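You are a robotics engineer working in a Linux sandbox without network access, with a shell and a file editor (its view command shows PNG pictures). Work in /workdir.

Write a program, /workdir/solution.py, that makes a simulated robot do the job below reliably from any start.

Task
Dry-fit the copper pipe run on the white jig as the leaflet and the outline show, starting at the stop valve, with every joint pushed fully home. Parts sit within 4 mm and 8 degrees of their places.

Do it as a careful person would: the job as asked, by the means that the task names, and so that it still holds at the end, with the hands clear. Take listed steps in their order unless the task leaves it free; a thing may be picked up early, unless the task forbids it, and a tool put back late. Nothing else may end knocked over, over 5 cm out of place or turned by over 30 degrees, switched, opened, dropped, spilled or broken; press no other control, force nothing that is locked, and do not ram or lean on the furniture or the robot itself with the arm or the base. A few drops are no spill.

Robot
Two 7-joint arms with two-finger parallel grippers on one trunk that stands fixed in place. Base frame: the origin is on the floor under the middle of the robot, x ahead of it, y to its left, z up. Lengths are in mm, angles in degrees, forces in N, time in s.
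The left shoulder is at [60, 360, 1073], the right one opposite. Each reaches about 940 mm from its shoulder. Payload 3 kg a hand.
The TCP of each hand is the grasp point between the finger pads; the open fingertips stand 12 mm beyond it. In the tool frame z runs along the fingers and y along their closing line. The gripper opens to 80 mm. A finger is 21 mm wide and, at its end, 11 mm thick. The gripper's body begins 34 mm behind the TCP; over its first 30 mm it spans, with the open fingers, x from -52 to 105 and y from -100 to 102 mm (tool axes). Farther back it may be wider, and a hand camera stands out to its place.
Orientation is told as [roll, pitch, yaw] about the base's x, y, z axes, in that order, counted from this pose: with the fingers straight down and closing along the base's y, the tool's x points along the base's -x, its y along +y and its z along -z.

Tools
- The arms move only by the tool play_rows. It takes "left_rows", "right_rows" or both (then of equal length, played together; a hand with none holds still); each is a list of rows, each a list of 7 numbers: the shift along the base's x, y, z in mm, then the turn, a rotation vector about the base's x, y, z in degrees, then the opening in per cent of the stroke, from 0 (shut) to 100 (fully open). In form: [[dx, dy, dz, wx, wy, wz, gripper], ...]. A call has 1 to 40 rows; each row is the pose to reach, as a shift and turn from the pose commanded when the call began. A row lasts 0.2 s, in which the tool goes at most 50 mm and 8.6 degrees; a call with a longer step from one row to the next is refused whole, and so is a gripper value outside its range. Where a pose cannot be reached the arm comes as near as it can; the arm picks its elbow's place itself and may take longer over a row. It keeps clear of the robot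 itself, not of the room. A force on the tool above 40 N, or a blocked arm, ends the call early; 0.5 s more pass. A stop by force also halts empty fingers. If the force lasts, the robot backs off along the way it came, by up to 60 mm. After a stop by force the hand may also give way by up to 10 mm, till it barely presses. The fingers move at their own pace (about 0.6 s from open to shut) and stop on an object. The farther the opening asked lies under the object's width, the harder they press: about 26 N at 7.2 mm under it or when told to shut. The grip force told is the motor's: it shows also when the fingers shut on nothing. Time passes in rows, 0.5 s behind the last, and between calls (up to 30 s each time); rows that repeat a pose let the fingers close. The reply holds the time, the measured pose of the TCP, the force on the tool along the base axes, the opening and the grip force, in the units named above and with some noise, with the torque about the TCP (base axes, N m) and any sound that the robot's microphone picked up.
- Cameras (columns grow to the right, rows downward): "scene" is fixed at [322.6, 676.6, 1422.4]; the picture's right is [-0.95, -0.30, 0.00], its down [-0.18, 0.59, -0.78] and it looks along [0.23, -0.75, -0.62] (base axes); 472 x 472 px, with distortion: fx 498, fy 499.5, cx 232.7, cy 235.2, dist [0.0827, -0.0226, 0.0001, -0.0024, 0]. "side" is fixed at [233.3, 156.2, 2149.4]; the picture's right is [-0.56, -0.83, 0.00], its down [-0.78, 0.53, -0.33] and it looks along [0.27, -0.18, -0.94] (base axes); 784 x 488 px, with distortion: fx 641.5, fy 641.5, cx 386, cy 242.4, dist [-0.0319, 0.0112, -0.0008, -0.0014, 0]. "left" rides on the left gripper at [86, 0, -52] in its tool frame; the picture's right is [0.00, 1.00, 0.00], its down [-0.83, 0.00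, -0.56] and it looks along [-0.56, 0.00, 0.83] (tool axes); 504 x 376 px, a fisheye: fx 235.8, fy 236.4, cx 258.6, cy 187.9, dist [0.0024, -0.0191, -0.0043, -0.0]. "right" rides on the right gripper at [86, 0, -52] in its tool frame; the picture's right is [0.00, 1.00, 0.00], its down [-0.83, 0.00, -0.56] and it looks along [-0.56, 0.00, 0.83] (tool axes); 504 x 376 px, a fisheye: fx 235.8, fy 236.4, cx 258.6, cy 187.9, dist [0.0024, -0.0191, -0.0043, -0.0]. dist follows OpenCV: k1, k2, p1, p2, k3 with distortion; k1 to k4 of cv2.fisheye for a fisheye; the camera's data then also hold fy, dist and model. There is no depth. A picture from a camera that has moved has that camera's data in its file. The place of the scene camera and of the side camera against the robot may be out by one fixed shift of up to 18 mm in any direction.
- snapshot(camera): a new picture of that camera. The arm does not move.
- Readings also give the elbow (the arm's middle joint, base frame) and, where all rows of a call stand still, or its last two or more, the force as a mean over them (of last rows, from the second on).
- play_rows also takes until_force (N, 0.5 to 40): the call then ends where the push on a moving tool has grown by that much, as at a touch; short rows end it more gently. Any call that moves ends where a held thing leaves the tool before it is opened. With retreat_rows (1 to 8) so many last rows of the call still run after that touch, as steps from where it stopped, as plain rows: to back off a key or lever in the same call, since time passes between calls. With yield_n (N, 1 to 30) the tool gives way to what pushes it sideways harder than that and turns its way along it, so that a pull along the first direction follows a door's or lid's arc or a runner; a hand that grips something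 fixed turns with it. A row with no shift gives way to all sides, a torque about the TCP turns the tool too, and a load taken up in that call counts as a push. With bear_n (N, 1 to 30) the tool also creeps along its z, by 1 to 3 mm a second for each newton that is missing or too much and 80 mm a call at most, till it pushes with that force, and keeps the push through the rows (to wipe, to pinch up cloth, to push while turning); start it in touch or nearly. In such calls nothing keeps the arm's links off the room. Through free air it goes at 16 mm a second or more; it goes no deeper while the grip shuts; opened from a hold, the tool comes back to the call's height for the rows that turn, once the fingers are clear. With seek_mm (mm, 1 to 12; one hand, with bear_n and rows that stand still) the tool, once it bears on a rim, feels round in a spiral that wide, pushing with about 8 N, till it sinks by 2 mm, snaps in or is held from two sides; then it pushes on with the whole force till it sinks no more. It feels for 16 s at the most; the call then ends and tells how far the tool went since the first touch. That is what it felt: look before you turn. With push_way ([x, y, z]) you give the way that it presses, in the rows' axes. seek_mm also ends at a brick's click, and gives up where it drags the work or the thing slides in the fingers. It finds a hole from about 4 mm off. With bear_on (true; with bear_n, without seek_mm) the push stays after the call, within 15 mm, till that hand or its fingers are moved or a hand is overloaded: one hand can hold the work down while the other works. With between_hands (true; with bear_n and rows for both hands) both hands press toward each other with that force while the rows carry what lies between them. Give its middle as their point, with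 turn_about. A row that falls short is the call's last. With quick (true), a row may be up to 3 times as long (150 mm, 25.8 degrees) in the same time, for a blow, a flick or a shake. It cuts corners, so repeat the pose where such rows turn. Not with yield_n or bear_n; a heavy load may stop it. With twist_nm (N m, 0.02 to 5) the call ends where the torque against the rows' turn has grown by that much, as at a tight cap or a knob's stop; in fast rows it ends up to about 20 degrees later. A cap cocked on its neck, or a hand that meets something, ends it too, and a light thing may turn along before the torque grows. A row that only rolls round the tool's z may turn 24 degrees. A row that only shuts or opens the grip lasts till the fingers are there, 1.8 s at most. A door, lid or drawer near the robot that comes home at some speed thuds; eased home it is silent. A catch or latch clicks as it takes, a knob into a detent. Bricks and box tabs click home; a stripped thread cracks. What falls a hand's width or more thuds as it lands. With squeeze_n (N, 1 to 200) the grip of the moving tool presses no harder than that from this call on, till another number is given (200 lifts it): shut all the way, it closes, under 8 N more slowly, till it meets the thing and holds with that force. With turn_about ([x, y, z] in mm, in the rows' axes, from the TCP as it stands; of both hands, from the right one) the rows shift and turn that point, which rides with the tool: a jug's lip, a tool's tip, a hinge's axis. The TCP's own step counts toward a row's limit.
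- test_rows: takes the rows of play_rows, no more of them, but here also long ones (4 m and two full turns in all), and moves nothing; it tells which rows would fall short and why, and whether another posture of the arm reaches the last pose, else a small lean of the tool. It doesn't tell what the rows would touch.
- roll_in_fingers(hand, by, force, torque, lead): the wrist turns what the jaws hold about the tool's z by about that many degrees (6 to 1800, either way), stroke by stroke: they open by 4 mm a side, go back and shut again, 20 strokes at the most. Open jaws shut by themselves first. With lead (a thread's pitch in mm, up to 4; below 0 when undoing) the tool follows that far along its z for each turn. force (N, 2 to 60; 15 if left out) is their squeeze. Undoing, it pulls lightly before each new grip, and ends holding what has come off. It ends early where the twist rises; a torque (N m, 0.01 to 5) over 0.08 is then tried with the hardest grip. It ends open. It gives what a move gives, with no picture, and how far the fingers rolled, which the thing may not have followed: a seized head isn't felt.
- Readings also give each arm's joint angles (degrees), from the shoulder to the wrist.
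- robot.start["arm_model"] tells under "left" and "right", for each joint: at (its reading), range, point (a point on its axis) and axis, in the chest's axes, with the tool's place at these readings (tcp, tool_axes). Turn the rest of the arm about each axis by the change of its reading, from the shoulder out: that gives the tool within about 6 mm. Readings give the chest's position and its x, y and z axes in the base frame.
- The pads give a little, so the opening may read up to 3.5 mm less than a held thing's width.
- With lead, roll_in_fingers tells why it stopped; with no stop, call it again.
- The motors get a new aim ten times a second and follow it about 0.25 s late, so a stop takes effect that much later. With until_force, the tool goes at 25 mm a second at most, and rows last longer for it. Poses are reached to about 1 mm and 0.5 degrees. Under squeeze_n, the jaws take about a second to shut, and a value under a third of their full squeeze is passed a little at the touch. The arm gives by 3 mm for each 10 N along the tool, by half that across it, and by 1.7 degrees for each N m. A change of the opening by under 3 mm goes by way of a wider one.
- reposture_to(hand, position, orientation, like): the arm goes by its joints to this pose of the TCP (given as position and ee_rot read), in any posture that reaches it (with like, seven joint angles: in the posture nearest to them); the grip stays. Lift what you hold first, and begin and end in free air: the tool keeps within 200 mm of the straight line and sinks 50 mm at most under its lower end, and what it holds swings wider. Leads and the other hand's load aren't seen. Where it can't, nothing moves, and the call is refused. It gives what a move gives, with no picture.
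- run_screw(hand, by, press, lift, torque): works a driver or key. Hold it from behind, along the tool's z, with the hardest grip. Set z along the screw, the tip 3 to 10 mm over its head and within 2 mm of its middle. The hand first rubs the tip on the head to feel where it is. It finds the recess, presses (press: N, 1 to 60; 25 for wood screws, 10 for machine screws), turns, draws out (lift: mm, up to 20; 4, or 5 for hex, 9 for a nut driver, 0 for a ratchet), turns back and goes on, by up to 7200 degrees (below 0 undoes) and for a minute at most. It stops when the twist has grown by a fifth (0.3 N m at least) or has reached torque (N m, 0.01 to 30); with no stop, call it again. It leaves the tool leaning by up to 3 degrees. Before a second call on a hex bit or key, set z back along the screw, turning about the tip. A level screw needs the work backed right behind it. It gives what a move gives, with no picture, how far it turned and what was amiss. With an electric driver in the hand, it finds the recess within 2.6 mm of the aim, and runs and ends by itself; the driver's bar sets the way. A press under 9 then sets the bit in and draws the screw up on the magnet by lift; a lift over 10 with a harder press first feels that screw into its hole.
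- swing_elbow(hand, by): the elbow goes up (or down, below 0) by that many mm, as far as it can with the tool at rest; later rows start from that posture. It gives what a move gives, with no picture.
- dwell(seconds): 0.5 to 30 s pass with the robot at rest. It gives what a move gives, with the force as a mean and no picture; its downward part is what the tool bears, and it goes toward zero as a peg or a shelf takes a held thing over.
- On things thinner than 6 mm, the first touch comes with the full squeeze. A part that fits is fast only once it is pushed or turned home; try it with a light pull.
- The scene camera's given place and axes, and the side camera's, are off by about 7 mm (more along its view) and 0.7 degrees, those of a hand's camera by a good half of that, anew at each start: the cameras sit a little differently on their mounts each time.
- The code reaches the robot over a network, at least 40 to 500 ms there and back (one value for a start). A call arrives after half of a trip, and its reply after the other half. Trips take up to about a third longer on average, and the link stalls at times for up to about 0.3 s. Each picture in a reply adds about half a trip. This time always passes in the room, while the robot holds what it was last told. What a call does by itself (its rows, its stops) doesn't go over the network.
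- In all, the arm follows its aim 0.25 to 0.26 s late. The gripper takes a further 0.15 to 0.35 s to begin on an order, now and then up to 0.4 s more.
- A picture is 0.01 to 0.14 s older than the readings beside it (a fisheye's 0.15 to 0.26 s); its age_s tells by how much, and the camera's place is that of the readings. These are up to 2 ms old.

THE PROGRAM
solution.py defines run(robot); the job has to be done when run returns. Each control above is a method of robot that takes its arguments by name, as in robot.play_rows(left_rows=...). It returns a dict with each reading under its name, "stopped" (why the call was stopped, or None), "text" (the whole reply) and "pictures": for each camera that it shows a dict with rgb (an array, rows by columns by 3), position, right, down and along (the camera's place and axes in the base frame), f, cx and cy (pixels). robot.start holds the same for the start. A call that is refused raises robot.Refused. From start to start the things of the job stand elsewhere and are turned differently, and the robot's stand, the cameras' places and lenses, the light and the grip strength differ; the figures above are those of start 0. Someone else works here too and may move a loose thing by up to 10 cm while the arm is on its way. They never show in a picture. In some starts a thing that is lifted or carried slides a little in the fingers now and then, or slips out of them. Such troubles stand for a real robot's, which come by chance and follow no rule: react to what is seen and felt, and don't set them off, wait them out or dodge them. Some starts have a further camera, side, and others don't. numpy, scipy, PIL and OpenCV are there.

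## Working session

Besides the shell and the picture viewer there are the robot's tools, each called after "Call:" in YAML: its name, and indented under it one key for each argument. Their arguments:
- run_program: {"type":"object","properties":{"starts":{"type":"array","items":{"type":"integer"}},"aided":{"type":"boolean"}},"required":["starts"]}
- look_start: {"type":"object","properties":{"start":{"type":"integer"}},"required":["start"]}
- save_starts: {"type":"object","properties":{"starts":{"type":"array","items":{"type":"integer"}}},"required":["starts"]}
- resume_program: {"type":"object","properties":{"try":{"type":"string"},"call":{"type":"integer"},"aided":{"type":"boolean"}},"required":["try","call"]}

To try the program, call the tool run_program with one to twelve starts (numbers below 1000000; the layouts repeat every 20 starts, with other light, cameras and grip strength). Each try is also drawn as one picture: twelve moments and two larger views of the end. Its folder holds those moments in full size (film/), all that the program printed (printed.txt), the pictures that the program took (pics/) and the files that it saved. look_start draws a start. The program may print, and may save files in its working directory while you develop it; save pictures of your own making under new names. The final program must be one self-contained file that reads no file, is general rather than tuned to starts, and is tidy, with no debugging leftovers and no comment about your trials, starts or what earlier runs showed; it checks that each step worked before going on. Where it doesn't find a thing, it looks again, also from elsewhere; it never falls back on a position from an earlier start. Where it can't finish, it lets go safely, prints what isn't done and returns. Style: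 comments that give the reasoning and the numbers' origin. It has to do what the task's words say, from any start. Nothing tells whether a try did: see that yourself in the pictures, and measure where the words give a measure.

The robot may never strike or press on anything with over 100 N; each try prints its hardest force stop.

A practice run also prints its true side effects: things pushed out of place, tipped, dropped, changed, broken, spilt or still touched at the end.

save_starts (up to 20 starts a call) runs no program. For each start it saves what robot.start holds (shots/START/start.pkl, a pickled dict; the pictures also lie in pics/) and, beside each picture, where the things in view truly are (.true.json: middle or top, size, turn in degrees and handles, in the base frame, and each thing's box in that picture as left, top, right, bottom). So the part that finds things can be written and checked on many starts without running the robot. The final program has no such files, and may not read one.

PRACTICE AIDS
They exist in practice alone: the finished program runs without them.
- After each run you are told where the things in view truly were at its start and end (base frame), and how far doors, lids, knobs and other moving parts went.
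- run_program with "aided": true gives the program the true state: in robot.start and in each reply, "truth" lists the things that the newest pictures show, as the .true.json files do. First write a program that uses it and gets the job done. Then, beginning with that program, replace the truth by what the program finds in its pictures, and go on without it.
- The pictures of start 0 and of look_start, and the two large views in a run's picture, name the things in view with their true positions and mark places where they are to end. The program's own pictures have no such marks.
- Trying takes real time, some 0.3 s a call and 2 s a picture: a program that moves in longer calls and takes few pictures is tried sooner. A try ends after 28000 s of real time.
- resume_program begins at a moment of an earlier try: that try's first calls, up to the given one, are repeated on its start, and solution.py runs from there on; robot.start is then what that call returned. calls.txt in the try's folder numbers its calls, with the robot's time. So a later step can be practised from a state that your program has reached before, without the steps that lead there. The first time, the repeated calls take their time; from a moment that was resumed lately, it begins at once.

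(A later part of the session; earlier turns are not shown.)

```bash
cd /workdir; cat src/h_job.py
```

```text
# ------------------------------------------------------------------ the job

CARRY = 62      # the TCP's height over the jig on the way: the load just clears the other parts
RELAY = (-90, -113)     # the middle of the jig's largest free area, which both arms reach
TABLE_HEIGHT = 740      # only a first guess: the calibration measures the jig's height


class Fitter:
    def __init__(self, robot):
        self.robot = robot
        self.arms = [Arm(robot, side) for side in ("right", "left")]
        self.arm = None         # the one at work; the other one waits aside
        self.site = None
        self.held = None        # the part in the hand
        self.grasp = None       # the tool's pose in that part's frame

    # ---- getting about

    def travel(self, T):
        """To T by way of the carrying height; large turns are made where there is room."""
        arm, site = self.arm, self.site
        start, floor = arm.aim, site.jig[2, 3] + CARRY
        a, b = (np.r_[S[:2, 3], max(S[2, 3], floor)] for S in (start, T))
        turn = wrap(tool_yaw(T) - tool_yaw(start))
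        # of the two ways round, take the one that stays within the last joint's range
        needed = (arm.wrist(T)[1] - arm.wrist(start)[1]
                  + heading(b - arm.shoulder) - heading(a - arm.shoulder))
        turn += 360 * round((needed - turn) / 360)
        stations = [(a, start, 0), (b, T, turn), (T[:3, 3], T, 0)]
        if abs(turn) > 12 or norm(b - a) > 130:
            stations[1:2] = [(site.inland(a), start, 0), (site.inland(b), T, turn), (b, T, 0)]
        for point, axes, spin in stations:
            station = shifted(axes, point - axes[:3, 3])
            if norm(point - arm.aim[:3, 3]) > 2 or norm(turn_between(arm.aim, station)) > 1:
                arm.move(station, spin=spin)

    def park(self):
        """Bring the arm at work back in front of its shoulder, high over the table's edge."""
        if self.arm:
            arm, top = self.arm, self.site.jig[2, 3]
            self.travel(tool_pose((*self.site.inland(arm.aim[:3, 3])[:2], top + 200)))
            # the left arm has no wall on its side and can stand farther out
            x, y, _ = arm.shoulder + (320, 200, 0) if arm.outward > 0 else self.site.inland(arm.shoulder + (320, 0, 0))
            arm.move(tool_pose((x, y, top + 280)))
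            self.arm = None

    def use(self, arm):
        if arm is not self.arm:
            self.park()
            self.arm = arm
            arm.move(shifted(arm.aim, self.site.inland(arm.aim[:3, 3] + (60, 0, 0)) - arm.aim[:3, 3]))

    def viewpoint(self, arm, target, way, distance, radius):
        """A tool pose that shows the ball (target, radius) from about the direction way."""
        obstacles, options = self.site.obstacles(), []
        inward = unit((self.site.inland(arm.shoulder + (400, 0, 0)) - target) * (1, 1, 0))
        allowed = np.degrees(np.arctan(radius / distance))
        for give in (0, .2, .4, .7, 1):
            eye = target + distance * unit(way + give * inward)
            for yaw, pitch in itertools.product(range(-180, 180, 30), (0, 15, 30, -15)):
                T = tool_pose(eye, yaw, pitch) @ inv(CAMERA)
                x, y, z = (target - eye) @ T[:3, :3]
                # the picture is free from 11 degrees behind the camera to 52 toward the fingers
                ahead, aside = np.degrees(np.arctan2(-x, z)), np.degrees(np.arctan2(y, np.hypot(x, z)))
                if (allowed - 11 < ahead < 52 - allowed and abs(aside) < 50 - allowed
                        and T[2, 3] > self.site.jig[2, 3] + CARRY - 5):
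                    options.append((plus(self.site.cost(arm, T, 80, obstacles), 8 * give, abs(pitch) / 40,
                                         abs(wrap(yaw - tool_yaw(arm.aim))) / 60), T))
            if give and cheapest(options):
                return cheapest(options)

    def look_at(self, target, way=UP, distance=150, radius=35):
        """A picture of the target, by the arm at work unless the other is much better placed."""
        options = [(found[0] + 4 * (arm is not self.arm), arm, found[1]) for arm in self.arms
                   if (found := self.viewpoint(arm, target, way, distance, radius))]
        if not options:
            raise Trouble("no camera gets a view of it")
        _, arm, T = cheapest(options)
        self.use(arm)
        if arm.opening < 60:
            arm.opening = 80    # the fingers leave the picture on the way
        self.travel(T)
        return arm.look()

    # ---- surveying

    def survey_jig(self):
        """Find the jig, and calibrate both hand cameras on its outline."""
        height = TABLE_HEIGHT + TABLE_TO_JIG
        score, jig = max((find_jig(View(data), height) for data in self.robot.start["pictures"].values()),
                         key=lambda found: found[0])
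        for arm, y in itertools.product(self.arms, (200, 380)):
            if score < .25:     # look again from over the middle of the table
                start = arm.aim
                arm.move(tool_pose((480, arm.shoulder[1] - arm.outward * y, height + 320)))
                score, jig = find_jig(arm.look(), height)
                arm.move(start)
        if score < .25:
            raise Trouble("the jig isn't in sight")
        self.site = Site(jig)
        self.arm = self.arms[1]
        views = []
        for arm in self.arms:
            self.use(arm)
            views.append([])
            # Turns about z show how the camera sits sideways, leans how far back it sits.
            for yaw, pitch, roll, distance in ((0, 20, 0, 260), (0, 0, 0, 230), (-45, 25, 0, 200),
                                               (-85, 15, 0, 230), (0, 20, 20, 200), (0, 20, -20, 200),
                                               (45, 10, 0, 220), (100, 20, 0, 230)):
                target = carry(self.site.jig, (-30, -90 + 40 * arm.outward, 0))
                T = tool_pose(target, -arm.outward * yaw, pitch, roll) @ pose(-distance * LOOKS_ALONG) @ inv(CAMERA)
                for _ in range(4):
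                    if arm.strain(T) is None:
                        T = shifted(T, 30 * unit(arm.shoulder - T[:3, 3]))
                if arm.strain(T) is not None:
                    self.travel(T)
                    views[-1].append(arm.look())
                    if len(views) == len(views[0]) == 1:
                        score, jig = find_jig(views[0][0], height)
                        self.site = Site(jig) if score > .25 else self.site
        jig, shifts, mounts, found = calibrate(self.site.jig, views)
        if min(found) < .25:
            raise Trouble("the outline doesn't match the pictures")
        self.site = Site(jig)
        for arm, shift, mount, own in zip(self.arms, shifts, mounts, views):
            patches = [view.plan(view.data["rgb"], jig @ pose((*RELAY, 0)), 50, 4) for view in own]
            colours = np.vstack([colour[seen] for colour, seen in patches]).astype(float)
            colours = colours[(colours.max(1) < 250) & (colours.min(1) > 60)]
            arm.correct(shift, mount, np.median(colours / colours[:, 1:2], 0))

    def survey_table(self):
        """Find the kit board, the wall at the table's end and the foot of the leaflet."""
        site, step = self.site, 2
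        table = site.jig @ pose((0, 0, -TABLE_TO_JIG))
        self.use(self.arms[0])
        target = carry(table, (-20, PLATE[0][1], 0))
        for height in (330, 290):   # first from the jig's end, then from over the board
            self.travel(tool_pose(site.inland(target + (-40, 0, height)), 0, 12) @ inv(CAMERA))
            view = self.arm.look()
            frame, half = table @ pose((50, -350, 0)), np.array([350, 500])
            wood, seen = view.plan(np.maximum(view.share("wood"), view.share("copper")),
                                   frame @ pose((0, 0, TABLE_TO_KIT)), half, step)
            wood = cv2.morphologyEx(np.uint8(seen & (wood > .5)), cv2.MORPH_OPEN, np.ones((9, 9)))
            felt, seen = view.plan(view.share("felt"), frame, half, step)
            felt = cv2.morphologyEx(np.uint8(seen & (felt > .5)), cv2.MORPH_OPEN, np.ones((3, 3)))
            if felt.sum() < 1000:
                raise Trouble("the table isn't in sight")
            rows, cols = np.nonzero(felt)
            wood[:rows.min()] = wood[:, :cols.min()] = 0    # the floor and the wall are brownish too
            blob = max(cv2.findContours(wood, cv2.RETR_EXTERNAL, cv2.CHAIN_APPROX_NONE)[0],
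                       key=cv2.contourArea, default=None)
            if blob is None or cv2.contourArea(blob) * step ** 2 < 200 * 200:
                raise Trouble("the kit board isn't in sight")
            centre, size, angle = cv2.minAreaRect(np.float32(blob[:, 0, ::-1] * step - half))
            board = frame @ level(*centre, TABLE_TO_KIT, angle)
            target = board[:3, 3]
            rows = np.flatnonzero(felt.any(1))
            offset, slope = straight_edge(rows * step - half[0], felt[rows].argmax(1) * step - half[1])
            site.walls = [(carry(frame, (0, offset, 0)), frame[:3, :3] @ unit(np.array([-slope, 1, 0])))]
            if height > 300:
                paper, seen = view.plan(view.share("paper"), frame, half, step)
                paper = cv2.morphologyEx(np.uint8(seen & (paper > .5)), cv2.MORPH_OPEN, np.ones((3, 3)))
                paper[:(PLATE[1][0] + 20 - 50 + half[0]) // step] = 0
                paper[:, :int(offset + 60 + half[1]) // step] = 0
                cols = np.flatnonzero(paper.any(0))
                leaflet = []
                if len(cols) > 50:
                    offset, slope = straight_edge(cols * step - half[1], paper[:, cols].argmax(0) * step - half[0])
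                    # it stands as a tent 193 mm deep and 265 mm high, so it leans back by 20 degrees
                    leaflet = [(carry(frame, (offset, 0, 0)), frame[:3, :3] @ unit(np.array([-1, slope, .36])))]
            site.walls += leaflet
        site.boards[1:] = [(board, -np.array(size) / 2, np.array(size) / 2)]
        self.take_stock(view, target)
        for part in site.loose:
            if part.kind.is_round:
                site.add_rails(part)

    def wanted(self):
        return Counter(step.kind for n, step in STEPS.items() if n not in self.site.placed)

    def take_stock(self, view, centre, half=200):
        """Replace what is known of the loose parts round centre by what the view shows."""
        site = self.site
        frame = level(*centre[:2], site.jig[2, 3] + AXIS)
        inside = [p for p in site.loose if abs(p.middle() - centre)[:2].max() < half - 40]
        site.loose = [p for p in site.loose if p not in inside]
        hidden = site.valve + [piece for p in [*site.placed.values(), *site.loose] for piece in p.pieces()]
        missing = self.wanted() - Counter(p.kind for p in site.loose)
        found = []
        for kind, count in missing.items():
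            for x, y, yaw in candidates(view, kind, frame, half, hidden, count + 4):
                # follow the line of sight to the height at which it would lie there
                point, eye = carry(frame, (x, y, 0)), view.place[:3, 3]
                point += (point - eye) * (site.ground(point) + kind.rest - point[2]) / (point - eye)[2]
                for extra in (0,) if kind.is_pipe or not kind.is_round else (0, 90, 180, 270):
                    T = site.lay(kind, point[:2], yaw + extra)
                    T, quality = fit(kind, T, [view], hidden, T, lying(kind, .5), 5)
                    found.append((quality * filling(view, kind, T) ** .5, Part(kind, T)))
        # Best first, with a bonus for size: an elbow's shape is also found within a tee.
        taken = []
        for quality, part in sorted(found, key=lambda f: -f[0] - len(f[1].kind.cloud) ** .5 / 200):
            cloud = carry(part.T, part.kind.cloud[::7] * .7 + part.kind.middle * .3)
            if quality > .4 and missing[part.kind] and all(
                    norm(cloud[:, None] - other, axis=2).min() > 4 for other in taken):
                missing[part.kind] -= 1
                taken.append(cloud)
                site.loose.append(part)
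                part.quality = quality

    def search(self, kind, first=None):
        """Look over the table, beginning at first, till a loose part of that kind is known."""
        site = self.site
        spots = [] if first is None else [first]
        spots += [frame[:3, 3] for frame, _, _ in site.boards[1:]]
        spots += [carry(site.jig, (x, y, 0)) for x, y in ((-20, -150), (0, 80), (60, -330), (-80, -560),
                                                         (90, -560), (0, 300))]
        for way, spot in itertools.product((UP, unit(UP + (0, .5, 0))), spots):
            spot = np.r_[spot[:2], site.jig[2, 3]]
            self.take_stock(self.look_at(spot, way, 290, 160), spot)
            if any(p.kind is kind for p in site.loose):
                return
        raise Lost(f"no {kind.name} is to be seen")

    def measure(self, part):
        """Two close pictures, from either side along the part's axis, give its full pose."""
        kind, site = part.kind, self.site
        axis = unit(part.T[:3, 0] * (1, 1, 0))
        if kind.is_pipe:
            axis = np.cross(UP, axis)
        if axis @ (self.arm.tool @ CAMERA @ [0, 0, 0, 1] - [*part.middle(), 1])[:3] < 0:
            axis = -axis
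        views = [self.look_at(part.middle(), unit(UP + side * .55 * axis), 160, kind.nose + 5) for side in (1, -1)]
        small = kind.is_round and not kind.is_pipe
        fits = [fit(kind, T, views, site.others(part), T, lying(kind, 3), 7) for T in
                (part.T @ level(0, 0, 0, yaw) for yaw in (range(0, 360, 45) if small else (0,)))]
        T, quality = max(fits, key=lambda f: f[1] + small * np.clip(.3 * mouth_darkness(views, kind, f[0]), -.2, .2))
        if quality < .5:
            raise Trouble(f"the {kind.name} isn't where it was")
        # What lies within the stereo's error of level on the ground does lie so.
        flat = site.lay(kind, T[:2, 3], heading(T[:3, 0]))
        if abs(flat[2, 3] - T[2, 3]) < 2.5 and norm(turn_between(flat, T)) < 5:
            T, _ = fit(kind, flat, views, site.others(part), flat, (3, 3, .1, .1, .1, 5), 2)
        part.T, part.sure = T, True

    # ---- handling

    def plan(self, part, number):
        """Arm, grasp, tool pose at the part, and where to lay it down if it needs a new grip."""
        site, kind = self.site, part.kind
        obstacles = site.obstacles(but=part)
        goal, way = self.goal(number)
        every = sorted(grasps(kind), key=lambda g: g.cost)
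        fitting = {}

        def direct(T, enough=0):
            best = None
            for (k, grasp), arm in itertools.product(enumerate(every), self.arms):
                if best and (grasp.cost > best[0] or best[0] < enough):
                    break
                take = None if grasp.covers else stance(site, arm, kind, T, grasp, obstacles)
                if take and (k, arm) not in fitting:
                    fitting[k, arm] = approach(site, arm, kind, goal, way, grasp.tool, grasp.width, obstacles)
                if take and fitting[k, arm]:
                    option = grasp.cost + take[0] + fitting[k, arm][0] + .5 * (arm is not self.arm), arm, grasp, take[1]
                    best = cheapest([option, best or option])
            return best

        best = direct(part.T)
        if best and (best[0] < 7 or part.relayed):
            return *best[1:], None
        takes = sorted(((grasp.cost + take[0], arm, grasp, take[1]) for grasp in every for arm in self.arms
                        if (take := stance(site, arm, kind, part.T, grasp, obstacles))), key=lambda t: t[0])
        options = []
        for spot in self.free_spots(part):
            for cost, arm, grasp, tool in takes[:12]:
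                if leave := stance(site, arm, kind, spot, grasp, obstacles):
                    if onward := direct(spot, enough=3):
                        options.append((.3 * (cost + leave[0]) + onward[0], arm, grasp, tool, leave[1]))
                    break
        relay = cheapest(options)
        if best and (not relay or best[0] < relay[0] + 3):
            return *best[1:], None
        if not relay:
            raise Trouble(f"no grip takes the {kind.name} to its place")
        return relay[1:]

    def free_spots(self, part):
        """Poses on the jig's free area in which the part could be laid down."""
        for shift in ((0, 0), (0, 45), (0, -45)):
            xy = carry(self.site.jig, (*np.add(RELAY, shift), 0))[:2]
            if all(norm(p.middle()[:2] - xy) > p.kind.nose + part.kind.nose + 15
                   for p in self.site.loose if p is not part):
                return [self.site.lay(part.kind, xy, yaw) for yaw in range(0, 360, 45)]
        return []

    def pick(self, part, arm, grasp, tool):
        kind, site = part.kind, self.site
        self.use(arm)
        held = inv(part.T) @ tool
        arm.opening = 80
        self.travel(tool @ pose((0, 0, -55)))
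        # a last look: it may have been moved in the meantime
        T, quality = fit(kind, part.T, [arm.look()], site.others(part), part.T, (3, 3, .1, .1, .1, 3), 4)
        if quality < .45 or norm(T[:3, 3] - part.T[:3, 3]) > 3:
            raise Trouble(f"the {kind.name} isn't where it was")
        tool = shifted(tool, .5 * (T[:3, 3] - part.T[:3, 3]))
        arm.opening = min(grasp.width + SPARE, 80)
        arm.settle(tool @ pose((0, 0, -30)), within=.6, tries=2)
        if arm.feel(tool[:3, 2] * 29, 7, pace=3):
            raise Trouble(f"the fingers met something beside the {kind.name}")
        arm.settle(tool, within=.5, tries=2)
        self.shut()
        if not -4.5 < arm.width - grasp.width < 2.5:
            raise Trouble(f"the fingers closed to {arm.width:.0f} mm on the {kind.name}")
        site.loose.remove(part)
        self.held, self.grasp, self.width = part, held, grasp.width
        arm.move(shifted(arm.aim, 20 * UP), pace=8, still=0)

    def shut(self):
        self.arm.opening = 0
        self.arm.play([self.arm.aim], still=5)

    def check_hold(self):
        """See how the part sits in the fingers, now that it has been carried."""
        arm, part = self.arm, self.held
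        if arm.width < self.width - 6:
            raise Trouble(f"the {part.kind.name} has left the fingers")
        view = arm.look()
        part.T = arm.tool @ inv(self.grasp)
        # The pads fix it across the fingers; it can slide and swing between them.
        spread = (4, .4, 3, 0 if part.kind.is_round else 4, 5, .7 if part.kind.is_pipe else 3)
        T, quality = fit(part.kind, part.T, [view], self.site.others(part), arm.tool, spread, 6)
        if quality < .5:
            raise Trouble(f"the {part.kind.name} has shifted in the fingers")
        part.T, self.grasp = T, inv(T) @ arm.tool

    def let_go(self):
        """Open just enough, and draw the fingers out along themselves."""
        arm, part = self.arm, self.held
        part.T = arm.tool @ inv(self.grasp)
        arm.open_to(min(self.width + 7, 80))
        self.held, part.sure = None, False
        self.site.loose.append(part)
        arm.move(arm.aim @ pose((0, 0, -32)), pace=10, still=0)

    def lay_down(self, tool):
        """Lower the held part at that tool pose till it touches, and let go."""
        arm, part = self.arm, self.held
        self.travel(shifted(tool, 35 * UP))
        if not arm.feel(-25 * UP, 4, pace=3) and not arm.feel(-16 * UP, 3, pace=.8):
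            raise Trouble(f"the {part.kind.name} found no ground")
        self.let_go()
        part.relayed = True

    # ---- joining

    def goal(self, number):
        """Where the step's part is at home, in line with the part it joins; and the way to push."""
        site, step = self.site, STEPS[number]
        goal, way = self.drawn(number), site.jig[:3, :3] @ level(0, 0, 0, step.push)[:3, 0]
        if step.joins in site.placed:
            meet = goal[:3, 3] + way * (step.kind.nose - step.kind.depth)
            off = carry(site.placed[step.joins].T @ inv(self.drawn(step.joins)), meet) - meet
            goal = shifted(goal, off * (1, 1, 0))
        return goal, way

    def drawn(self, number):
        step = STEPS[number]
        return self.site.jig @ level(step.x, step.y, AXIS, step.yaw)

    def insert(self, number):
        arm, part, site = self.arm, self.held, self.site
        kind, obstacles = part.kind, site.obstacles()
        goal, way = self.goal(number)
        back = -way * (kind.depth + START_GAP)
        for looked in (False, True):
            found = approach(site, arm, kind, goal, way, self.grasp, self.width, obstacles)
            if not found:
                raise Trouble(f"as it sits in the fingers, the {kind.name} can't be brought home")
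            _, home, left = found
            if not looked:
                self.travel(shifted(home, back + 35 * UP))
                self.check_hold()
        nose = carry(inv(home), goal[:3, 3] + way * kind.nose)
        start = shifted(home, back)
        arm.settle(shifted(start, 18 * UP), nose, .5)
        if arm.feel(-17.5 * UP, 5, pace=1.5):
            early = arm.tool[2, 3] - start[2, 3]
            if early > 3:
                raise Trouble(f"the {kind.name} sat down on something")
            start = shifted(start, (early + .5) * UP)   # saddle and jig are a sure measure of height
            print("   touched", round(early, 2))

        def progress():     # along the way, across it and upward, from where the ends meet
            off = carry(arm.tool, nose) - carry(start, nose)
            return np.array([off @ way - START_GAP, off @ np.cross(UP, way), off @ UP])

        # A joint takes the end only within about 0.7 mm. Where it doesn't, try the nearest
        # place not tried yet; the height is less sure than the side.
        places = np.array([(a, b) for a in np.arange(-2, 2.1, .25) for b in np.arange(-2.5, 3.6, .25)])
        rank = np.hypot(places[:, 0] * 1.3, places[:, 1])
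        for _ in range(25):
            side, up = places[rank.argmin()]
            arm.settle(shifted(start, side * np.cross(UP, way) + up * UP), nose, .3, 3)
            if not arm.feel(way * (START_GAP + 6), 5) or progress()[0] > 3.5:
                break
            print("   blocked", progress().round(2), (side, up))
            rank[norm(places - progress()[1:], axis=1) < .8] += 5
            rank[norm(places - (side, up), axis=1) < .4] += 1
            arm.move(shifted(arm.aim, -way * (progress()[0] + START_GAP)), still=0)
        else:
            raise Trouble(f"the {kind.name} didn't find the joint")
        # It is in: on to the stop, or as far as the fingers may go.
        end = kind.depth - left if left else kind.depth + 5
        for force in (9, 14):
            if progress()[0] < min(end, kind.depth) - .7:
                arm.feel(way * (end - progress()[0]), force)
        print("   in", progress().round(2), left)
        arm.move(shifted(arm.aim, -way * .5), still=0)
        self.let_go()
        site.loose.remove(part)
        part.T = goal @ level(0, 0, 0, 0)
        site.placed[number] = part

    def inspect(self, number):
        """Look at a placed part. Returns how far its joint stands open."""
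        site, part = self.site, self.site.placed[number]
        goal, way = self.goal(number)
        view = self.look_at(carry(goal, part.kind.middle), UP, 150 + part.kind.nose, part.kind.nose)
        fits = [fit(part.kind, T, [view], site.others(part), T, (6, 6, .3, .5, .5, 3), 4)
                for T in (shifted(goal, -way * back) for back in (0, 6, 13))]
        T, quality = max(fits, key=lambda f: f[1])
        off = goal[:3, 3] - T[:3, 3]
        gap = off @ way
        print("   seen", number, round(quality, 2), (site.jig[:3, :3].T @ off).round(2), turn_between(goal, T).round(1))
        if quality < .45 or gap > part.kind.depth - 2 or norm(off - gap * way) > 3.5 or norm(turn_between(goal, T)) > 7:
            del site.placed[number]
            site.loose.append(part)
            raise Trouble(f"the {part.kind.name} isn't in its joint")
        part.T = T
        return gap

    def press(self, number, force=10):
        """Push a placed part home from behind with the shut fingers."""
        site, part = self.site, self.site.placed[number]
        way = self.goal(number)[1]
        cloud = carry(part.T, part.kind.cloud) - part.T[:3, 3]
        rear = part.T[:3, 3] + way * (cloud @ way)[norm(np.cross(cloud, way), axis=1) < 15].min()
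        everything, rest = site.obstacles(), site.obstacles(but=part)
        options = []
        for arm, yaw, lean_out in itertools.product(self.arms, (0, 90, 180, 270), (0, 12, 24)):
            # the fingers lean away from the robot where reach or the leaflet ask for it
            T = pose(rear + 5 * UP, (0, -lean_out, 0)) @ tool_pose((0, 0, 0), heading(way) + yaw)
            for back in (15, 19, 23, 27):
                start = shifted(T, -way * back)
                cost = plus(site.cost(arm, start, 0, everything + (0, 0, 0, 2)),
                            site.cost(arm, shifted(start, way * 8), 0, rest),
                            lean_out / 12, yaw % 180 / 45, 3 * (arm is not self.arm),
                            abs(wrap(tool_yaw(T) - tool_yaw(arm.aim))) / 180)
                if cost is not None:
                    options.append((cost, arm, start))
                    break
        if not options:
            raise Trouble(f"no fingertip gets behind the {part.kind.name}")
        _, arm, start = cheapest(options)
        self.use(arm)
        arm.opening = 0
        self.travel(shifted(start, 35 * UP))
        arm.settle(shifted(start, 27 * UP), within=1, tries=2)
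        if arm.feel(-27 * UP, 6, pace=3):
            raise Trouble(f"the fingers met something behind the {part.kind.name}")
        touched = arm.feel(way * (part.kind.depth + 10), force)
        print("   pressed", number, touched, ((arm.tool[:3, 3] - rear) @ way).round(1))
        arm.move(shifted(arm.aim, -way * 6), pace=4, still=0)
        arm.move(shifted(arm.aim, 35 * UP), pace=12, still=0)

    # ---- the sequence

    def fit_part(self, number):
        """Bring one part from wherever it lies into its joint."""
        kind, site = STEPS[number].kind, self.site
        for _ in range(4):      # more than one round only if it is laid down for a new grip
            if not any(p.kind is kind for p in site.loose):
                self.search(kind)
            part = min((p for p in site.loose if p.kind is kind),
                       key=lambda p: norm(p.middle() - carry(site.jig, (*RELAY, 0))))
            self.measure(part)
            arm, grasp, tool, relay = self.plan(part, number)
            self.pick(part, arm, grasp, tool)
            if relay is None:
                return self.insert(number)
            self.lay_down(relay)
        raise Trouble(f"no grip takes the {kind.name} to its place")

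    def seat(self, number):
        """Press till the joint looks shut, or nearly so and a press gains nothing more."""
        gap = self.inspect(number)
        for _ in range(3):
            if gap < .8:
                return
            self.press(number)
            before, gap = gap, self.inspect(number)
            if before - .4 < gap < 2:
                return
        raise Trouble(f"the {STEPS[number].kind.name} won't go home")

    def run(self):
        self.survey_jig()
        self.survey_table()
        for number in STEPS:
            self.fit_part(number)
            self.seat(number)
        self.park()


class Lost(Exception):
    """A part is nowhere to be seen."""


Part.relayed = False


def lying(kind, doubt):
    """The spread of a fit for a part on the ground; only an elbow tips over by itself."""
    tip = 12 if kind is ELBOW else 2 * doubt
    return 10, 10, doubt, 0 if kind.is_round else tip, tip, 20


def run(robot):
    Fitter(robot).run()
```

```bash
cd /workdir; cat src/z_dbg.py; cat dev/dbg.py; cat dev/sf.py; cat dev/cal3.py; cat dev/cal2.py; ls runs; ls start0/pics
```

```text
# ===== development hooks
import pickle, time, traceback, functools
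LOG = []
_me = [None]
def _fmt(T): return np.r_[T[:3, 3], Rotation.from_matrix(T[:3, :3]).as_euler('xyz', degrees=True)].round(1).tolist()
def _fmt_tool(T): return _fmt(T @ DOWNWARD)
_now = [0, 0]; _last = ['']
_read = Arm.read
def _r(self, reply):
    _read(self, reply); _now[0] = reply['time']; _last[0] = reply['text']
    ex = [k for k in reply if 'lean' in k or 'sound' in k or 'heard' in k]
    if ex: print('   !!', reply['time'], {k: reply[k] for k in ex})
    if DEBUG.get('calls'): print('      .', reply['time'], self.side[0], _fmt_tool(self.tool), self.width, reply[self.side + '_force'], (self.stopped or '')[:70], self.elbow.round())
Arm.read = _r
_vinit = View.__init__
VIEWS = []
def _vi(self, *a, **k):
    _vinit(self, *a, **k); self.id = len(VIEWS); VIEWS.append((a, k))
View.__init__ = _vi
_fit = fit
def fit(kind, start, views, others, pivot, spread, reach=6):
    T, q = _fit(kind, start, views, others, pivot, spread, reach)
    import sys; who = sys._getframe(1).f_code.co_name
    if who != 'take_stock':
        LOG.append(dict(who=who, kind=kind.name, start=start, views=[v.id for v in views], others=[np.float32(o) for o in others], pivot=pivot, spread=spread, reach=reach, T=T, q=q, t=_now[0]))
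        if who in ('check_hold', 'pick'):
            D = inv(pivot) @ T @ inv(start) @ pivot
            print('   fit', who, len(LOG) - 1, round(q, 2), _fmt(D))
    return T, q
def _wrap(name, after):
    f = getattr(Fitter, name)
    def g(self, *a, **k):
        t = time.process_time(); r = f(self, *a, **k); s = after(self, r, *a)
        if s is not None: print(f'{_now[0]:.0f}s {name} [{time.process_time() - t:.0f}]', s)
        return r
    setattr(Fitter, name, g)
def _rel(s, T): return _fmt(inv(s.site.jig) @ T)
_wrap('survey_jig', lambda s, r: (_fmt(s.site.jig), [(_fmt(a.mount), a.white.round(2).tolist()) for a in s.arms]))
_wrap('survey_table', lambda s, r: ([(carry(inv(s.site.jig), p).round().tolist(), n.round(2).tolist()) for p, n in s.site.walls], _rel(s, s.site.boards[1][0]), s.site.boards[1][2].round()))
_wrap('take_stock', lambda s, r, *a: ' '.join(f'{p.kind.name[:6]}({p.T[0,3]:.0f},{p.T[1,3]:.0f},{heading(p.T[:3,0]):.0f};{getattr(p,"quality",0):.2f})' for p in s.site.loose))
_wrap('measure', lambda s, r, p: (p.kind.name, _fmt(p.T), round(LOG[-1]['q'], 2), len(LOG) - 1))
_wrap('plan', lambda s, r, p, n: (n, r[0].side, _fmt_tool(r[1].tool), 'at', _fmt_tool(r[2]), 'relay', r[3] is not None and _fmt_tool(r[3])))
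_wrap('pick', lambda s, r, *a: s.arm.width)
_wrap('insert', lambda s, r, n: n)
_cal = calibrate
def calibrate(jig, views):
    r = _cal(jig, views); print('cal', _fmt(jig), np.round(r[3], 2), r[1][1].round(2)); LOG.append(dict(who='cal', jig=jig, views=[[v.id for v in w] for w in views], r=r)); return r
_run = run
def run(robot):
    try: _run(robot)
    except Exception as e:
        print(repr(e), [(f.name, f.lineno) for f in traceback.extract_tb(e.__traceback__)][2:]); print(_last[0][:500])
    finally: pickle.dump((VIEWS, LOG), open('log.pkl', 'wb'))
import numpy as np, cv2
from PIL import Image
def overlay(S,view,kind,T,others=(),size=300,extra=True):
    pts,uv,n=S.outline(view,[S.carry(T,p) for p in kind.pieces],others)
    al=view.project(S.carry(T,kind.cloud)); lo,hi=al.min(0),al.max(0); c=(lo+hi)/2; h=max(hi-lo)/2*1.15+8; k=size/2/h
    M=np.array([[k,0,size/2-k*c[0]],[0,k,size/2-k*c[1]]])
    im=cv2.warpAffine(np.ascontiguousarray(view.data['rgb']),M,(size,size),flags=cv2.INTER_CUBIC)
    for p in uv@M[:,:2].T+M[:,2]: cv2.circle(im,(int(p[0]*16),int(p[1]*16)),10,(0,255,255),-1,cv2.LINE_AA,4)
    if not extra: return im
    m=cv2.warpAffine(view.share(kind.colour),M,(size,size))
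    return np.vstack([im,np.repeat((m*255).astype(np.uint8)[...,None],3,2)])
def sheet(ims,n,path='v/a.png'):
    ims=list(ims)+[np.zeros_like(ims[0])]*(-len(ims)%n)
    Image.fromarray(np.vstack([np.hstack(ims[i:i+n]) for i in range(0,len(ims),n)])).save(path)
def show(S,T):
    from scipy.spatial.transform import Rotation
    return np.r_[T[:3,3],Rotation.from_matrix(T[:3,:3]).as_euler('xyz',degrees=True)].round(2).tolist()
import pickle,glob
def load(S,n):
    d=sorted(glob.glob(f'runs/{n}*'))[-1]; V,L=pickle.load(open(d+'/log.pkl','rb'))
    class Lazy(dict):
        def __missing__(s,i): s[i]=S.View(*V[i][0],**V[i][1]); return s[i]
    return Lazy(),L
def kinds(S): return {k.name:k for k in (S.SHORT,S.MEDIUM,S.LONG,S.TEE,S.ELBOW,S.STOP_END,S.ADAPTOR,S.CAP)}
import sys;sys.path.insert(0,'dev')
import S; from dbg import *
V,L=load(S,sys.argv[1]); K=kinds(S); ims=[]
ids=[int(a) for a in sys.argv[2:]] if sys.argv[2][0].isdigit() else [i for i,e in enumerate(L) if e['who'] in sys.argv[2:]]
for i in ids:
    e=L[i]; k=K[e['kind']]; T,q=S.fit(k,e['start'],[V[j] for j in e['views']],e['others'],e['pivot'],e['spread'],e['reach'])
    print(i,e['who'],k.name,show(S,T),round(float(q),2),'rel',show(S,S.inv(e['pivot'])@T@S.inv(e['start'])@e['pivot']))
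    ims+=[overlay(S,V[j],k,T,e['others'],size=370 if len(ids)<9 else 300,extra=len(ids)<5) for j in e['views']]
sheet(ims,4 if len(ids)<9 else 5)
import sys;sys.path.insert(0,'dev')
import S,time; from dbg import *
np.set_printoptions(precision=2,suppress=True,linewidth=200)
for n in sys.argv[1:]:
    V,L=load(S,n); c=L[0]; t=time.time()
    shots=[(k,V[i].reported,S.locate(V[i],c['jig'])) for k,w in enumerate(c['views']) for i in w]
    jig,m=S.calibrate(c['jig'],shots); print(show(S,jig),[show(S,a) for a in m],time.time()-t)
    r=np.array([np.r_[(A-B)[:3,3],S.turn_between(B,A)] for A,B in [(r@m[k],jig@s) for k,r,s in shots]]); print(r if n==sys.argv[1] else '',r.std(0))
import sys;sys.path.insert(0,'dev')
import S,time; from dbg import *
from scipy.optimize import least_squares
np.set_printoptions(precision=2,suppress=True,linewidth=200)
V,L=load(S,sys.argv[1]); c=L[0]; views=[[V[i] for i in w] for w in c['views']]
jig,sh,mounts,f=S.calibrate(c['jig'],views)
for v in views[1]: v.reported=S.shifted(v.reported,sh[1])
marks,ways=S.outline_marks()
shots=[(k,v) for k,w in enumerate(views) for v in w]
lines=[S.find_lines(v,v.reported@mounts[k],S.carry(jig,marks),ways@jig[:3,:3].T,2) for k,v in shots]
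seg=np.array([np.argmin([np.linalg.norm(m[:2]-a)+np.linalg.norm(m[:2]-b)-np.linalg.norm(a-b) for a,b in zip(S.OUTLINE,S.OUTLINE[1:])]) for m in marks]); nrm=abs(ways[:,[1,0,2]]); ns=len(S.OUTLINE)
def solve(model,intr,per,sel=(0,1),fixyaw=False):
    sig=np.r_[30,30,30,1e-3 if fixyaw else 5,np.tile([4,4,4,.5,.5,.5],2),np.full(ns,1 if model else 0),np.tile([3,3,3,3,.02],2)*intr,np.tile([.5,.5,.5,.1,.1,.1],len(shots))*per]; fr=sig>0
    def res(y,split=False):
        x=np.zeros(len(sig)); x[fr]=y; out=[]
        for j,((k,v),(ok,uv,n)) in enumerate(zip(shots,lines)):
            if k not in sel: continue
            m=x[4+6*k:10+6*k]; i=x[16+ns+5*k:][:5]; p=x[26+ns+6*j:][:6]
            q=v.project(S.carry(jig@S.level(*x[:4]),(marks+nrm*x[16:][seg][:,None])[ok]),v.reported@mounts[k]@S.pose(m[:3],m[3:])@S.pose(p[:3],p[3:]))
            d=(q-(v.data['cx'],v.data['cy']))/236; q=q+d*i[:2]+i[2:4]+d*236*i[4]*(d**2).sum(1)[:,None]
            out.append(((q-uv)*n).sum(1))
        return (out,x) if split else np.r_[np.concatenate(out),.3*y/sig[fr]]
    o=least_squares(res,np.zeros(fr.sum()),loss='cauchy',f_scale=.4,max_nfev=10); r,x=res(o.x,True)
    print('model',model,'intr',intr,'per',per,sel,'cost',round(o.cost,1),'jig',show(S,jig@S.level(*x[:4])),'dm',x[4:16],'intr',x[16+ns:26+ns]); print('   ',np.array([np.median(abs(a))*1.48 for a in r]))
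    return x

x=solve(1,0,1); per=x[26+ns:].reshape(-1,6)
J=jig@S.level(*x[:4])
for (k,v),p in zip(shots,per):
    m=x[4+6*k:10+6*k]; C=v.reported@mounts[k]@S.pose(m[:3],m[3:]); C2=C@S.pose(p[:3],p[3:]); t=S.carry(C,(0,0,130)); print((S.carry(C2@S.inv(C),t)-t),end=' ')
002_start1
003_start0
004_start0
005_start10
006_start10
007_start10
008_start10
009_start10
010_start0
011_start4
012_start4
000_left.json
000_left.png
000_right.json
000_right.png
000_scene.json
000_scene.png
000_side.json
000_side.png
```

View /workdir/start0/pics/000_scene.png

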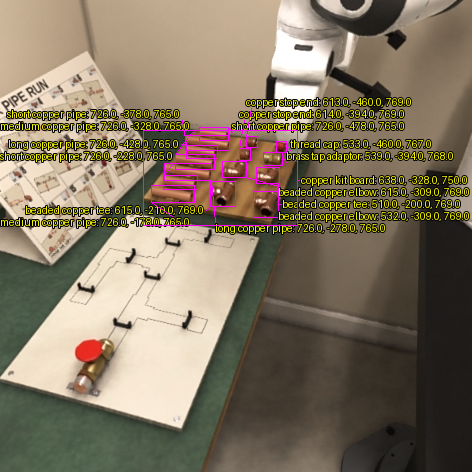

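```bash
cd /workdir; grep -c seek runs/*/calls.txt; grep -h seek runs/*/calls.txt | cut -c1-250 | head; grep -h -i "seek\|spiral\|sank" runs/*/printed.txt | cut -c1-400 | head -20; cat runs/012_start4/printed.txt | cut -c1-260 | head -60; ls dev
```

```text
runs/003_start0/calls.txt:0
runs/004_start0/calls.txt:0
runs/005_start10/calls.txt:0
runs/006_start10/calls.txt:0
runs/007_start10/calls.txt:0
runs/008_start10/calls.txt:0
runs/009_start10/calls.txt:0
runs/010_start0/calls.txt:0
runs/011_start4/calls.txt:0
runs/012_start4/calls.txt:0
SEEK right t 223.2 None [518.2, 62.9, 767.3] [1.2, 0.2, 89.8] F [0.6, -6.6, 0.4] T [0.01, -0.01, 0.06] w 0.1 25.8 {'the right tool went since the first touch': [0.0, -0.3, -2.4], 'stops so far': '2, the hardest at 44 N'}
SEEK right t 252.2 None [511.5, 62.9, 768.9] [0.4, 0.1, 89.9] F [-0.5, -6.8, -0.9] T [0.03, 0.05, 0.01] w 0.1 26.4 {'the right tool went since the first touch': [0.3, 0.0, -3.0], 'stops so far': '2, the hardest at 44 N'}
SEEK right t 305.9 None [515.2, 63.0, 767.1] [0.6, 0.2, 89.7] F [-1.0, -7.8, 2.0] T [0.1, 0.06, 0.08] w 0.1 26.4 {'the right tool went since the first touch': [1.2, -0.1, -2.7], 'stops so far': '2, the hardest at 44 N'}
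SEEK right t 345.0 stopped in row 2 (right hand): it sank and bears again, or is held from two sides; the commanded pose is now the measured one [514.4, -15.5, 780.4] [-2.2, 4.2, 90.7] F [0.1, -0.2, -0.5] T [0.03, -0.01, -0.01] w 20.5 38.5 {'the right tool went since the first touch': [2.9, 21.2, 9.0], 'stops so far': '2, the hardest at 44 N', 'stopped in row 2 (right hand)': 'it sank and bears ag
SEEK right t 366.9 stopped in row 2 (right hand): it sank and bears again, or is held from two sides; the commanded pose is now the measured one [513.7, -15.2, 780.9] [-1.8, 4.8, 89.5] F [0.5, 0.6, -0.1] T [-0.01, -0.01, 0.01] w 20.5 38.2 {'the right tool went since the first touch': [1.1, 21.1, 10.0], 'stops so far': '2, the hardest at 44 N', 'stopped in row 2 (right hand)': 'it sank and bears ag
SEEK right t 382.1 stopped in row 2 (right hand): it sank and bears again, or is held from two sides; the commanded pose is now the measured one [510.6, -36.8, 772.5] [0.7, -0.2, 88.5] F [0.6, -0.4, 0.2] T [-0.05, 0.02, -0.02] w 20.5 37.9 {'the right tool went since the first touch': [-2.3, -0.2, 1.6], 'stops so far': '2, the hardest at 44 N', 'stopped in row 2 (right hand)': 'it sank and bears ag
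cal [510.0, 106.0, 752.0, 0.0, 0.0, 0.0] [0.89 0.91] [1.01 0.27 0.06]
80s survey_jig [8] ([513.3, 111.6, 751.7, 0.0, 0.0, -0.2], [([3.5, 1.9, 4.4, -0.0, 0.4, 0.3], [1.01, 1.0, 0.92]), ([-4.0, 0.5, -1.6, -0.4, -0.0, -0.3], [1.02, 1.0, 0.9])])
102s take_stock [6] short (600,-403,177;0.99) long p(598,-453,177;0.95) short (595,-503,177;0.95) long p(605,-303,177;0.92) short (607,-253,178;0.93) medium(603,-353,-3;0.91) medium(610,-203,-2;0.82) elbow(483,-320,-91;0.80) stop e(486,-413,-94;0.75) elbow(400
102s survey_table [6] ([([50.0, -686.0, -12.0], [-0.01, 1.0, 0.0]), ([208.0, -350.0, -12.0], [-0.94, -0.03, 0.34])], [3.8, -462.3, 2.0, 0.0, 0.0, 87.9], array([168., 155.]))
119s measure [1] ('medium pipe', [609.1, -202.7, 764.9, -0.0, -0.0, -2.7], np.float32(0.85), 2)
119s plan [2] (2, 'right', [-39.0, 0.0, 3.4, 0.0, -0.0, 0.0], 'at', [570.1, -200.8, 768.3, -0.0, -0.0, -2.7], 'relay', False)
   fit pick 3 0.93 [0.5, -0.6, 0.0, 0.0, 0.0, 0.1]
137s pick [0] 20.8
   fit check_hold 4 0.68 [-0.7, -0.1, -0.1, 0.0, 5.6, 0.7]
   blocked [-0.65 -0.16  0.04] (np.float64(0.0), np.float64(0.0))
   blocked [-0.65 -0.36 -0.96] (np.float64(0.0), np.float64(-0.75))
   blocked [-0.65 -0.26  0.44] (np.float64(0.25), np.float64(0.75))
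   blocked [-0.55  0.04 -0.46] (np.float64(0.5), np.float64(-0.5))
   blocked [-0.65  0.34  0.24] (np.float64(0.75), np.float64(0.0))
   blocked [-0.65 -0.56  0.74] (np.float64(0.0), np.float64(1.25))
   blocked [-0.74 -1.16  0.84] (np.float64(-1.0), np.float64(0.0))
   blocked [-0.55  0.54 -0.86] (np.float64(1.0), np.float64(-0.5))
   blocked [-0.45  0.54 -0.16] (np.float64(0.75), np.float64(1.0))
   blocked [-0.75  0.34  1.34] (np.float64(0.5), np.float64(1.5))
   blocked [-0.55  0.74  0.24] (np.float64(1.25), np.float64(0.25))
   blocked [-0.74 -0.86 -0.1 ] (np.float64(-1.25), np.float64(-0.5))
   blocked [-0.64  0.16 -2.21] (np.float64(0.0), np.float64(-1.75))
   blocked [-0.64 -0.24  1.69] (np.float64(-0.5), np.float64(1.75))
   blocked [-0.37  0.34 -2.37] (np.float64(-1.25), np.float64(-1.0))
   blocked [-0.45  1.95  0.6 ] (np.float64(1.25), np.float64(1.0))
   blocked [-0.35  0.98 -0.7 ] (np.float64(1.5), np.float64(-0.25))
   blocked [-0.58 -0.47 -1.78] (np.float64(-1.0), np.float64(-1.5))
   blocked [-0.25  1.08 -2.46] (np.float64(1.0), np.float64(-1.75))
   blocked [-0.64  1.02  1.5 ] (np.float64(1.25), np.float64(1.5))
   blocked [-1.34 -1.02  0.45] (np.float64(-1.75), np.float64(0.0))
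   blocked [-1.14 -1.04 -0.2 ] (np.float64(-1.75), np.float64(-0.5))
   blocked [-0.95  1.28  2.15] (np.float64(0.5), np.float64(2.25))
   blocked [-0.63 -0.89  2.2 ] (np.float64(-1.0), np.float64(2.0))
   blocked [-0.35 -0.6  -1.16] (np.float64(-1.5), np.float64(-1.5))
Trouble("the medium pipe didn't find the joint") [('run', 1383), ('fit_part', 1363), ('g', 1439), ('insert', 1284)]
time: 319.2
left_position: [378.4, 559.7, 1031.4]
left_ee_rot: [-0.2, -0.1, -0.1]
left_force: [-0.1, 0.5, -1.2]
left_ft_torque: [0.02, 0.01, 0.02]
left_width: 80.0
left_finger_force: 0.0
left_joint angles: [-16.8, -28.6, -15.2, 152.6, -8.5, 55.5, -25.4]
left_elbow: [-22.0, 357.1, 1388.3]
right_position: [513.9, 112.9, 768.2]
right_ee_rot: [0.0, -5.7, 90.6]
right_force: [-7.0, 2.0, 1.0]
right_ft_torque: [0.08, 0.03, 0.2]
right_width: 20.8
right_finger_force: 35.3
right_joint angles: [33.9, 44.1, 
S.py
ba0.py
ba1.py
base0.py
cal1.py
cal2.py
cal3.py
cam0.py
dbg.py
e2.py
e3.py
e4.py
e5.py
e6.py
lay.pkl
lay.py
ov1.py
sf.py
t1.py
t2.py
t3.py
t4.py
t5.py
x0.pkl
```

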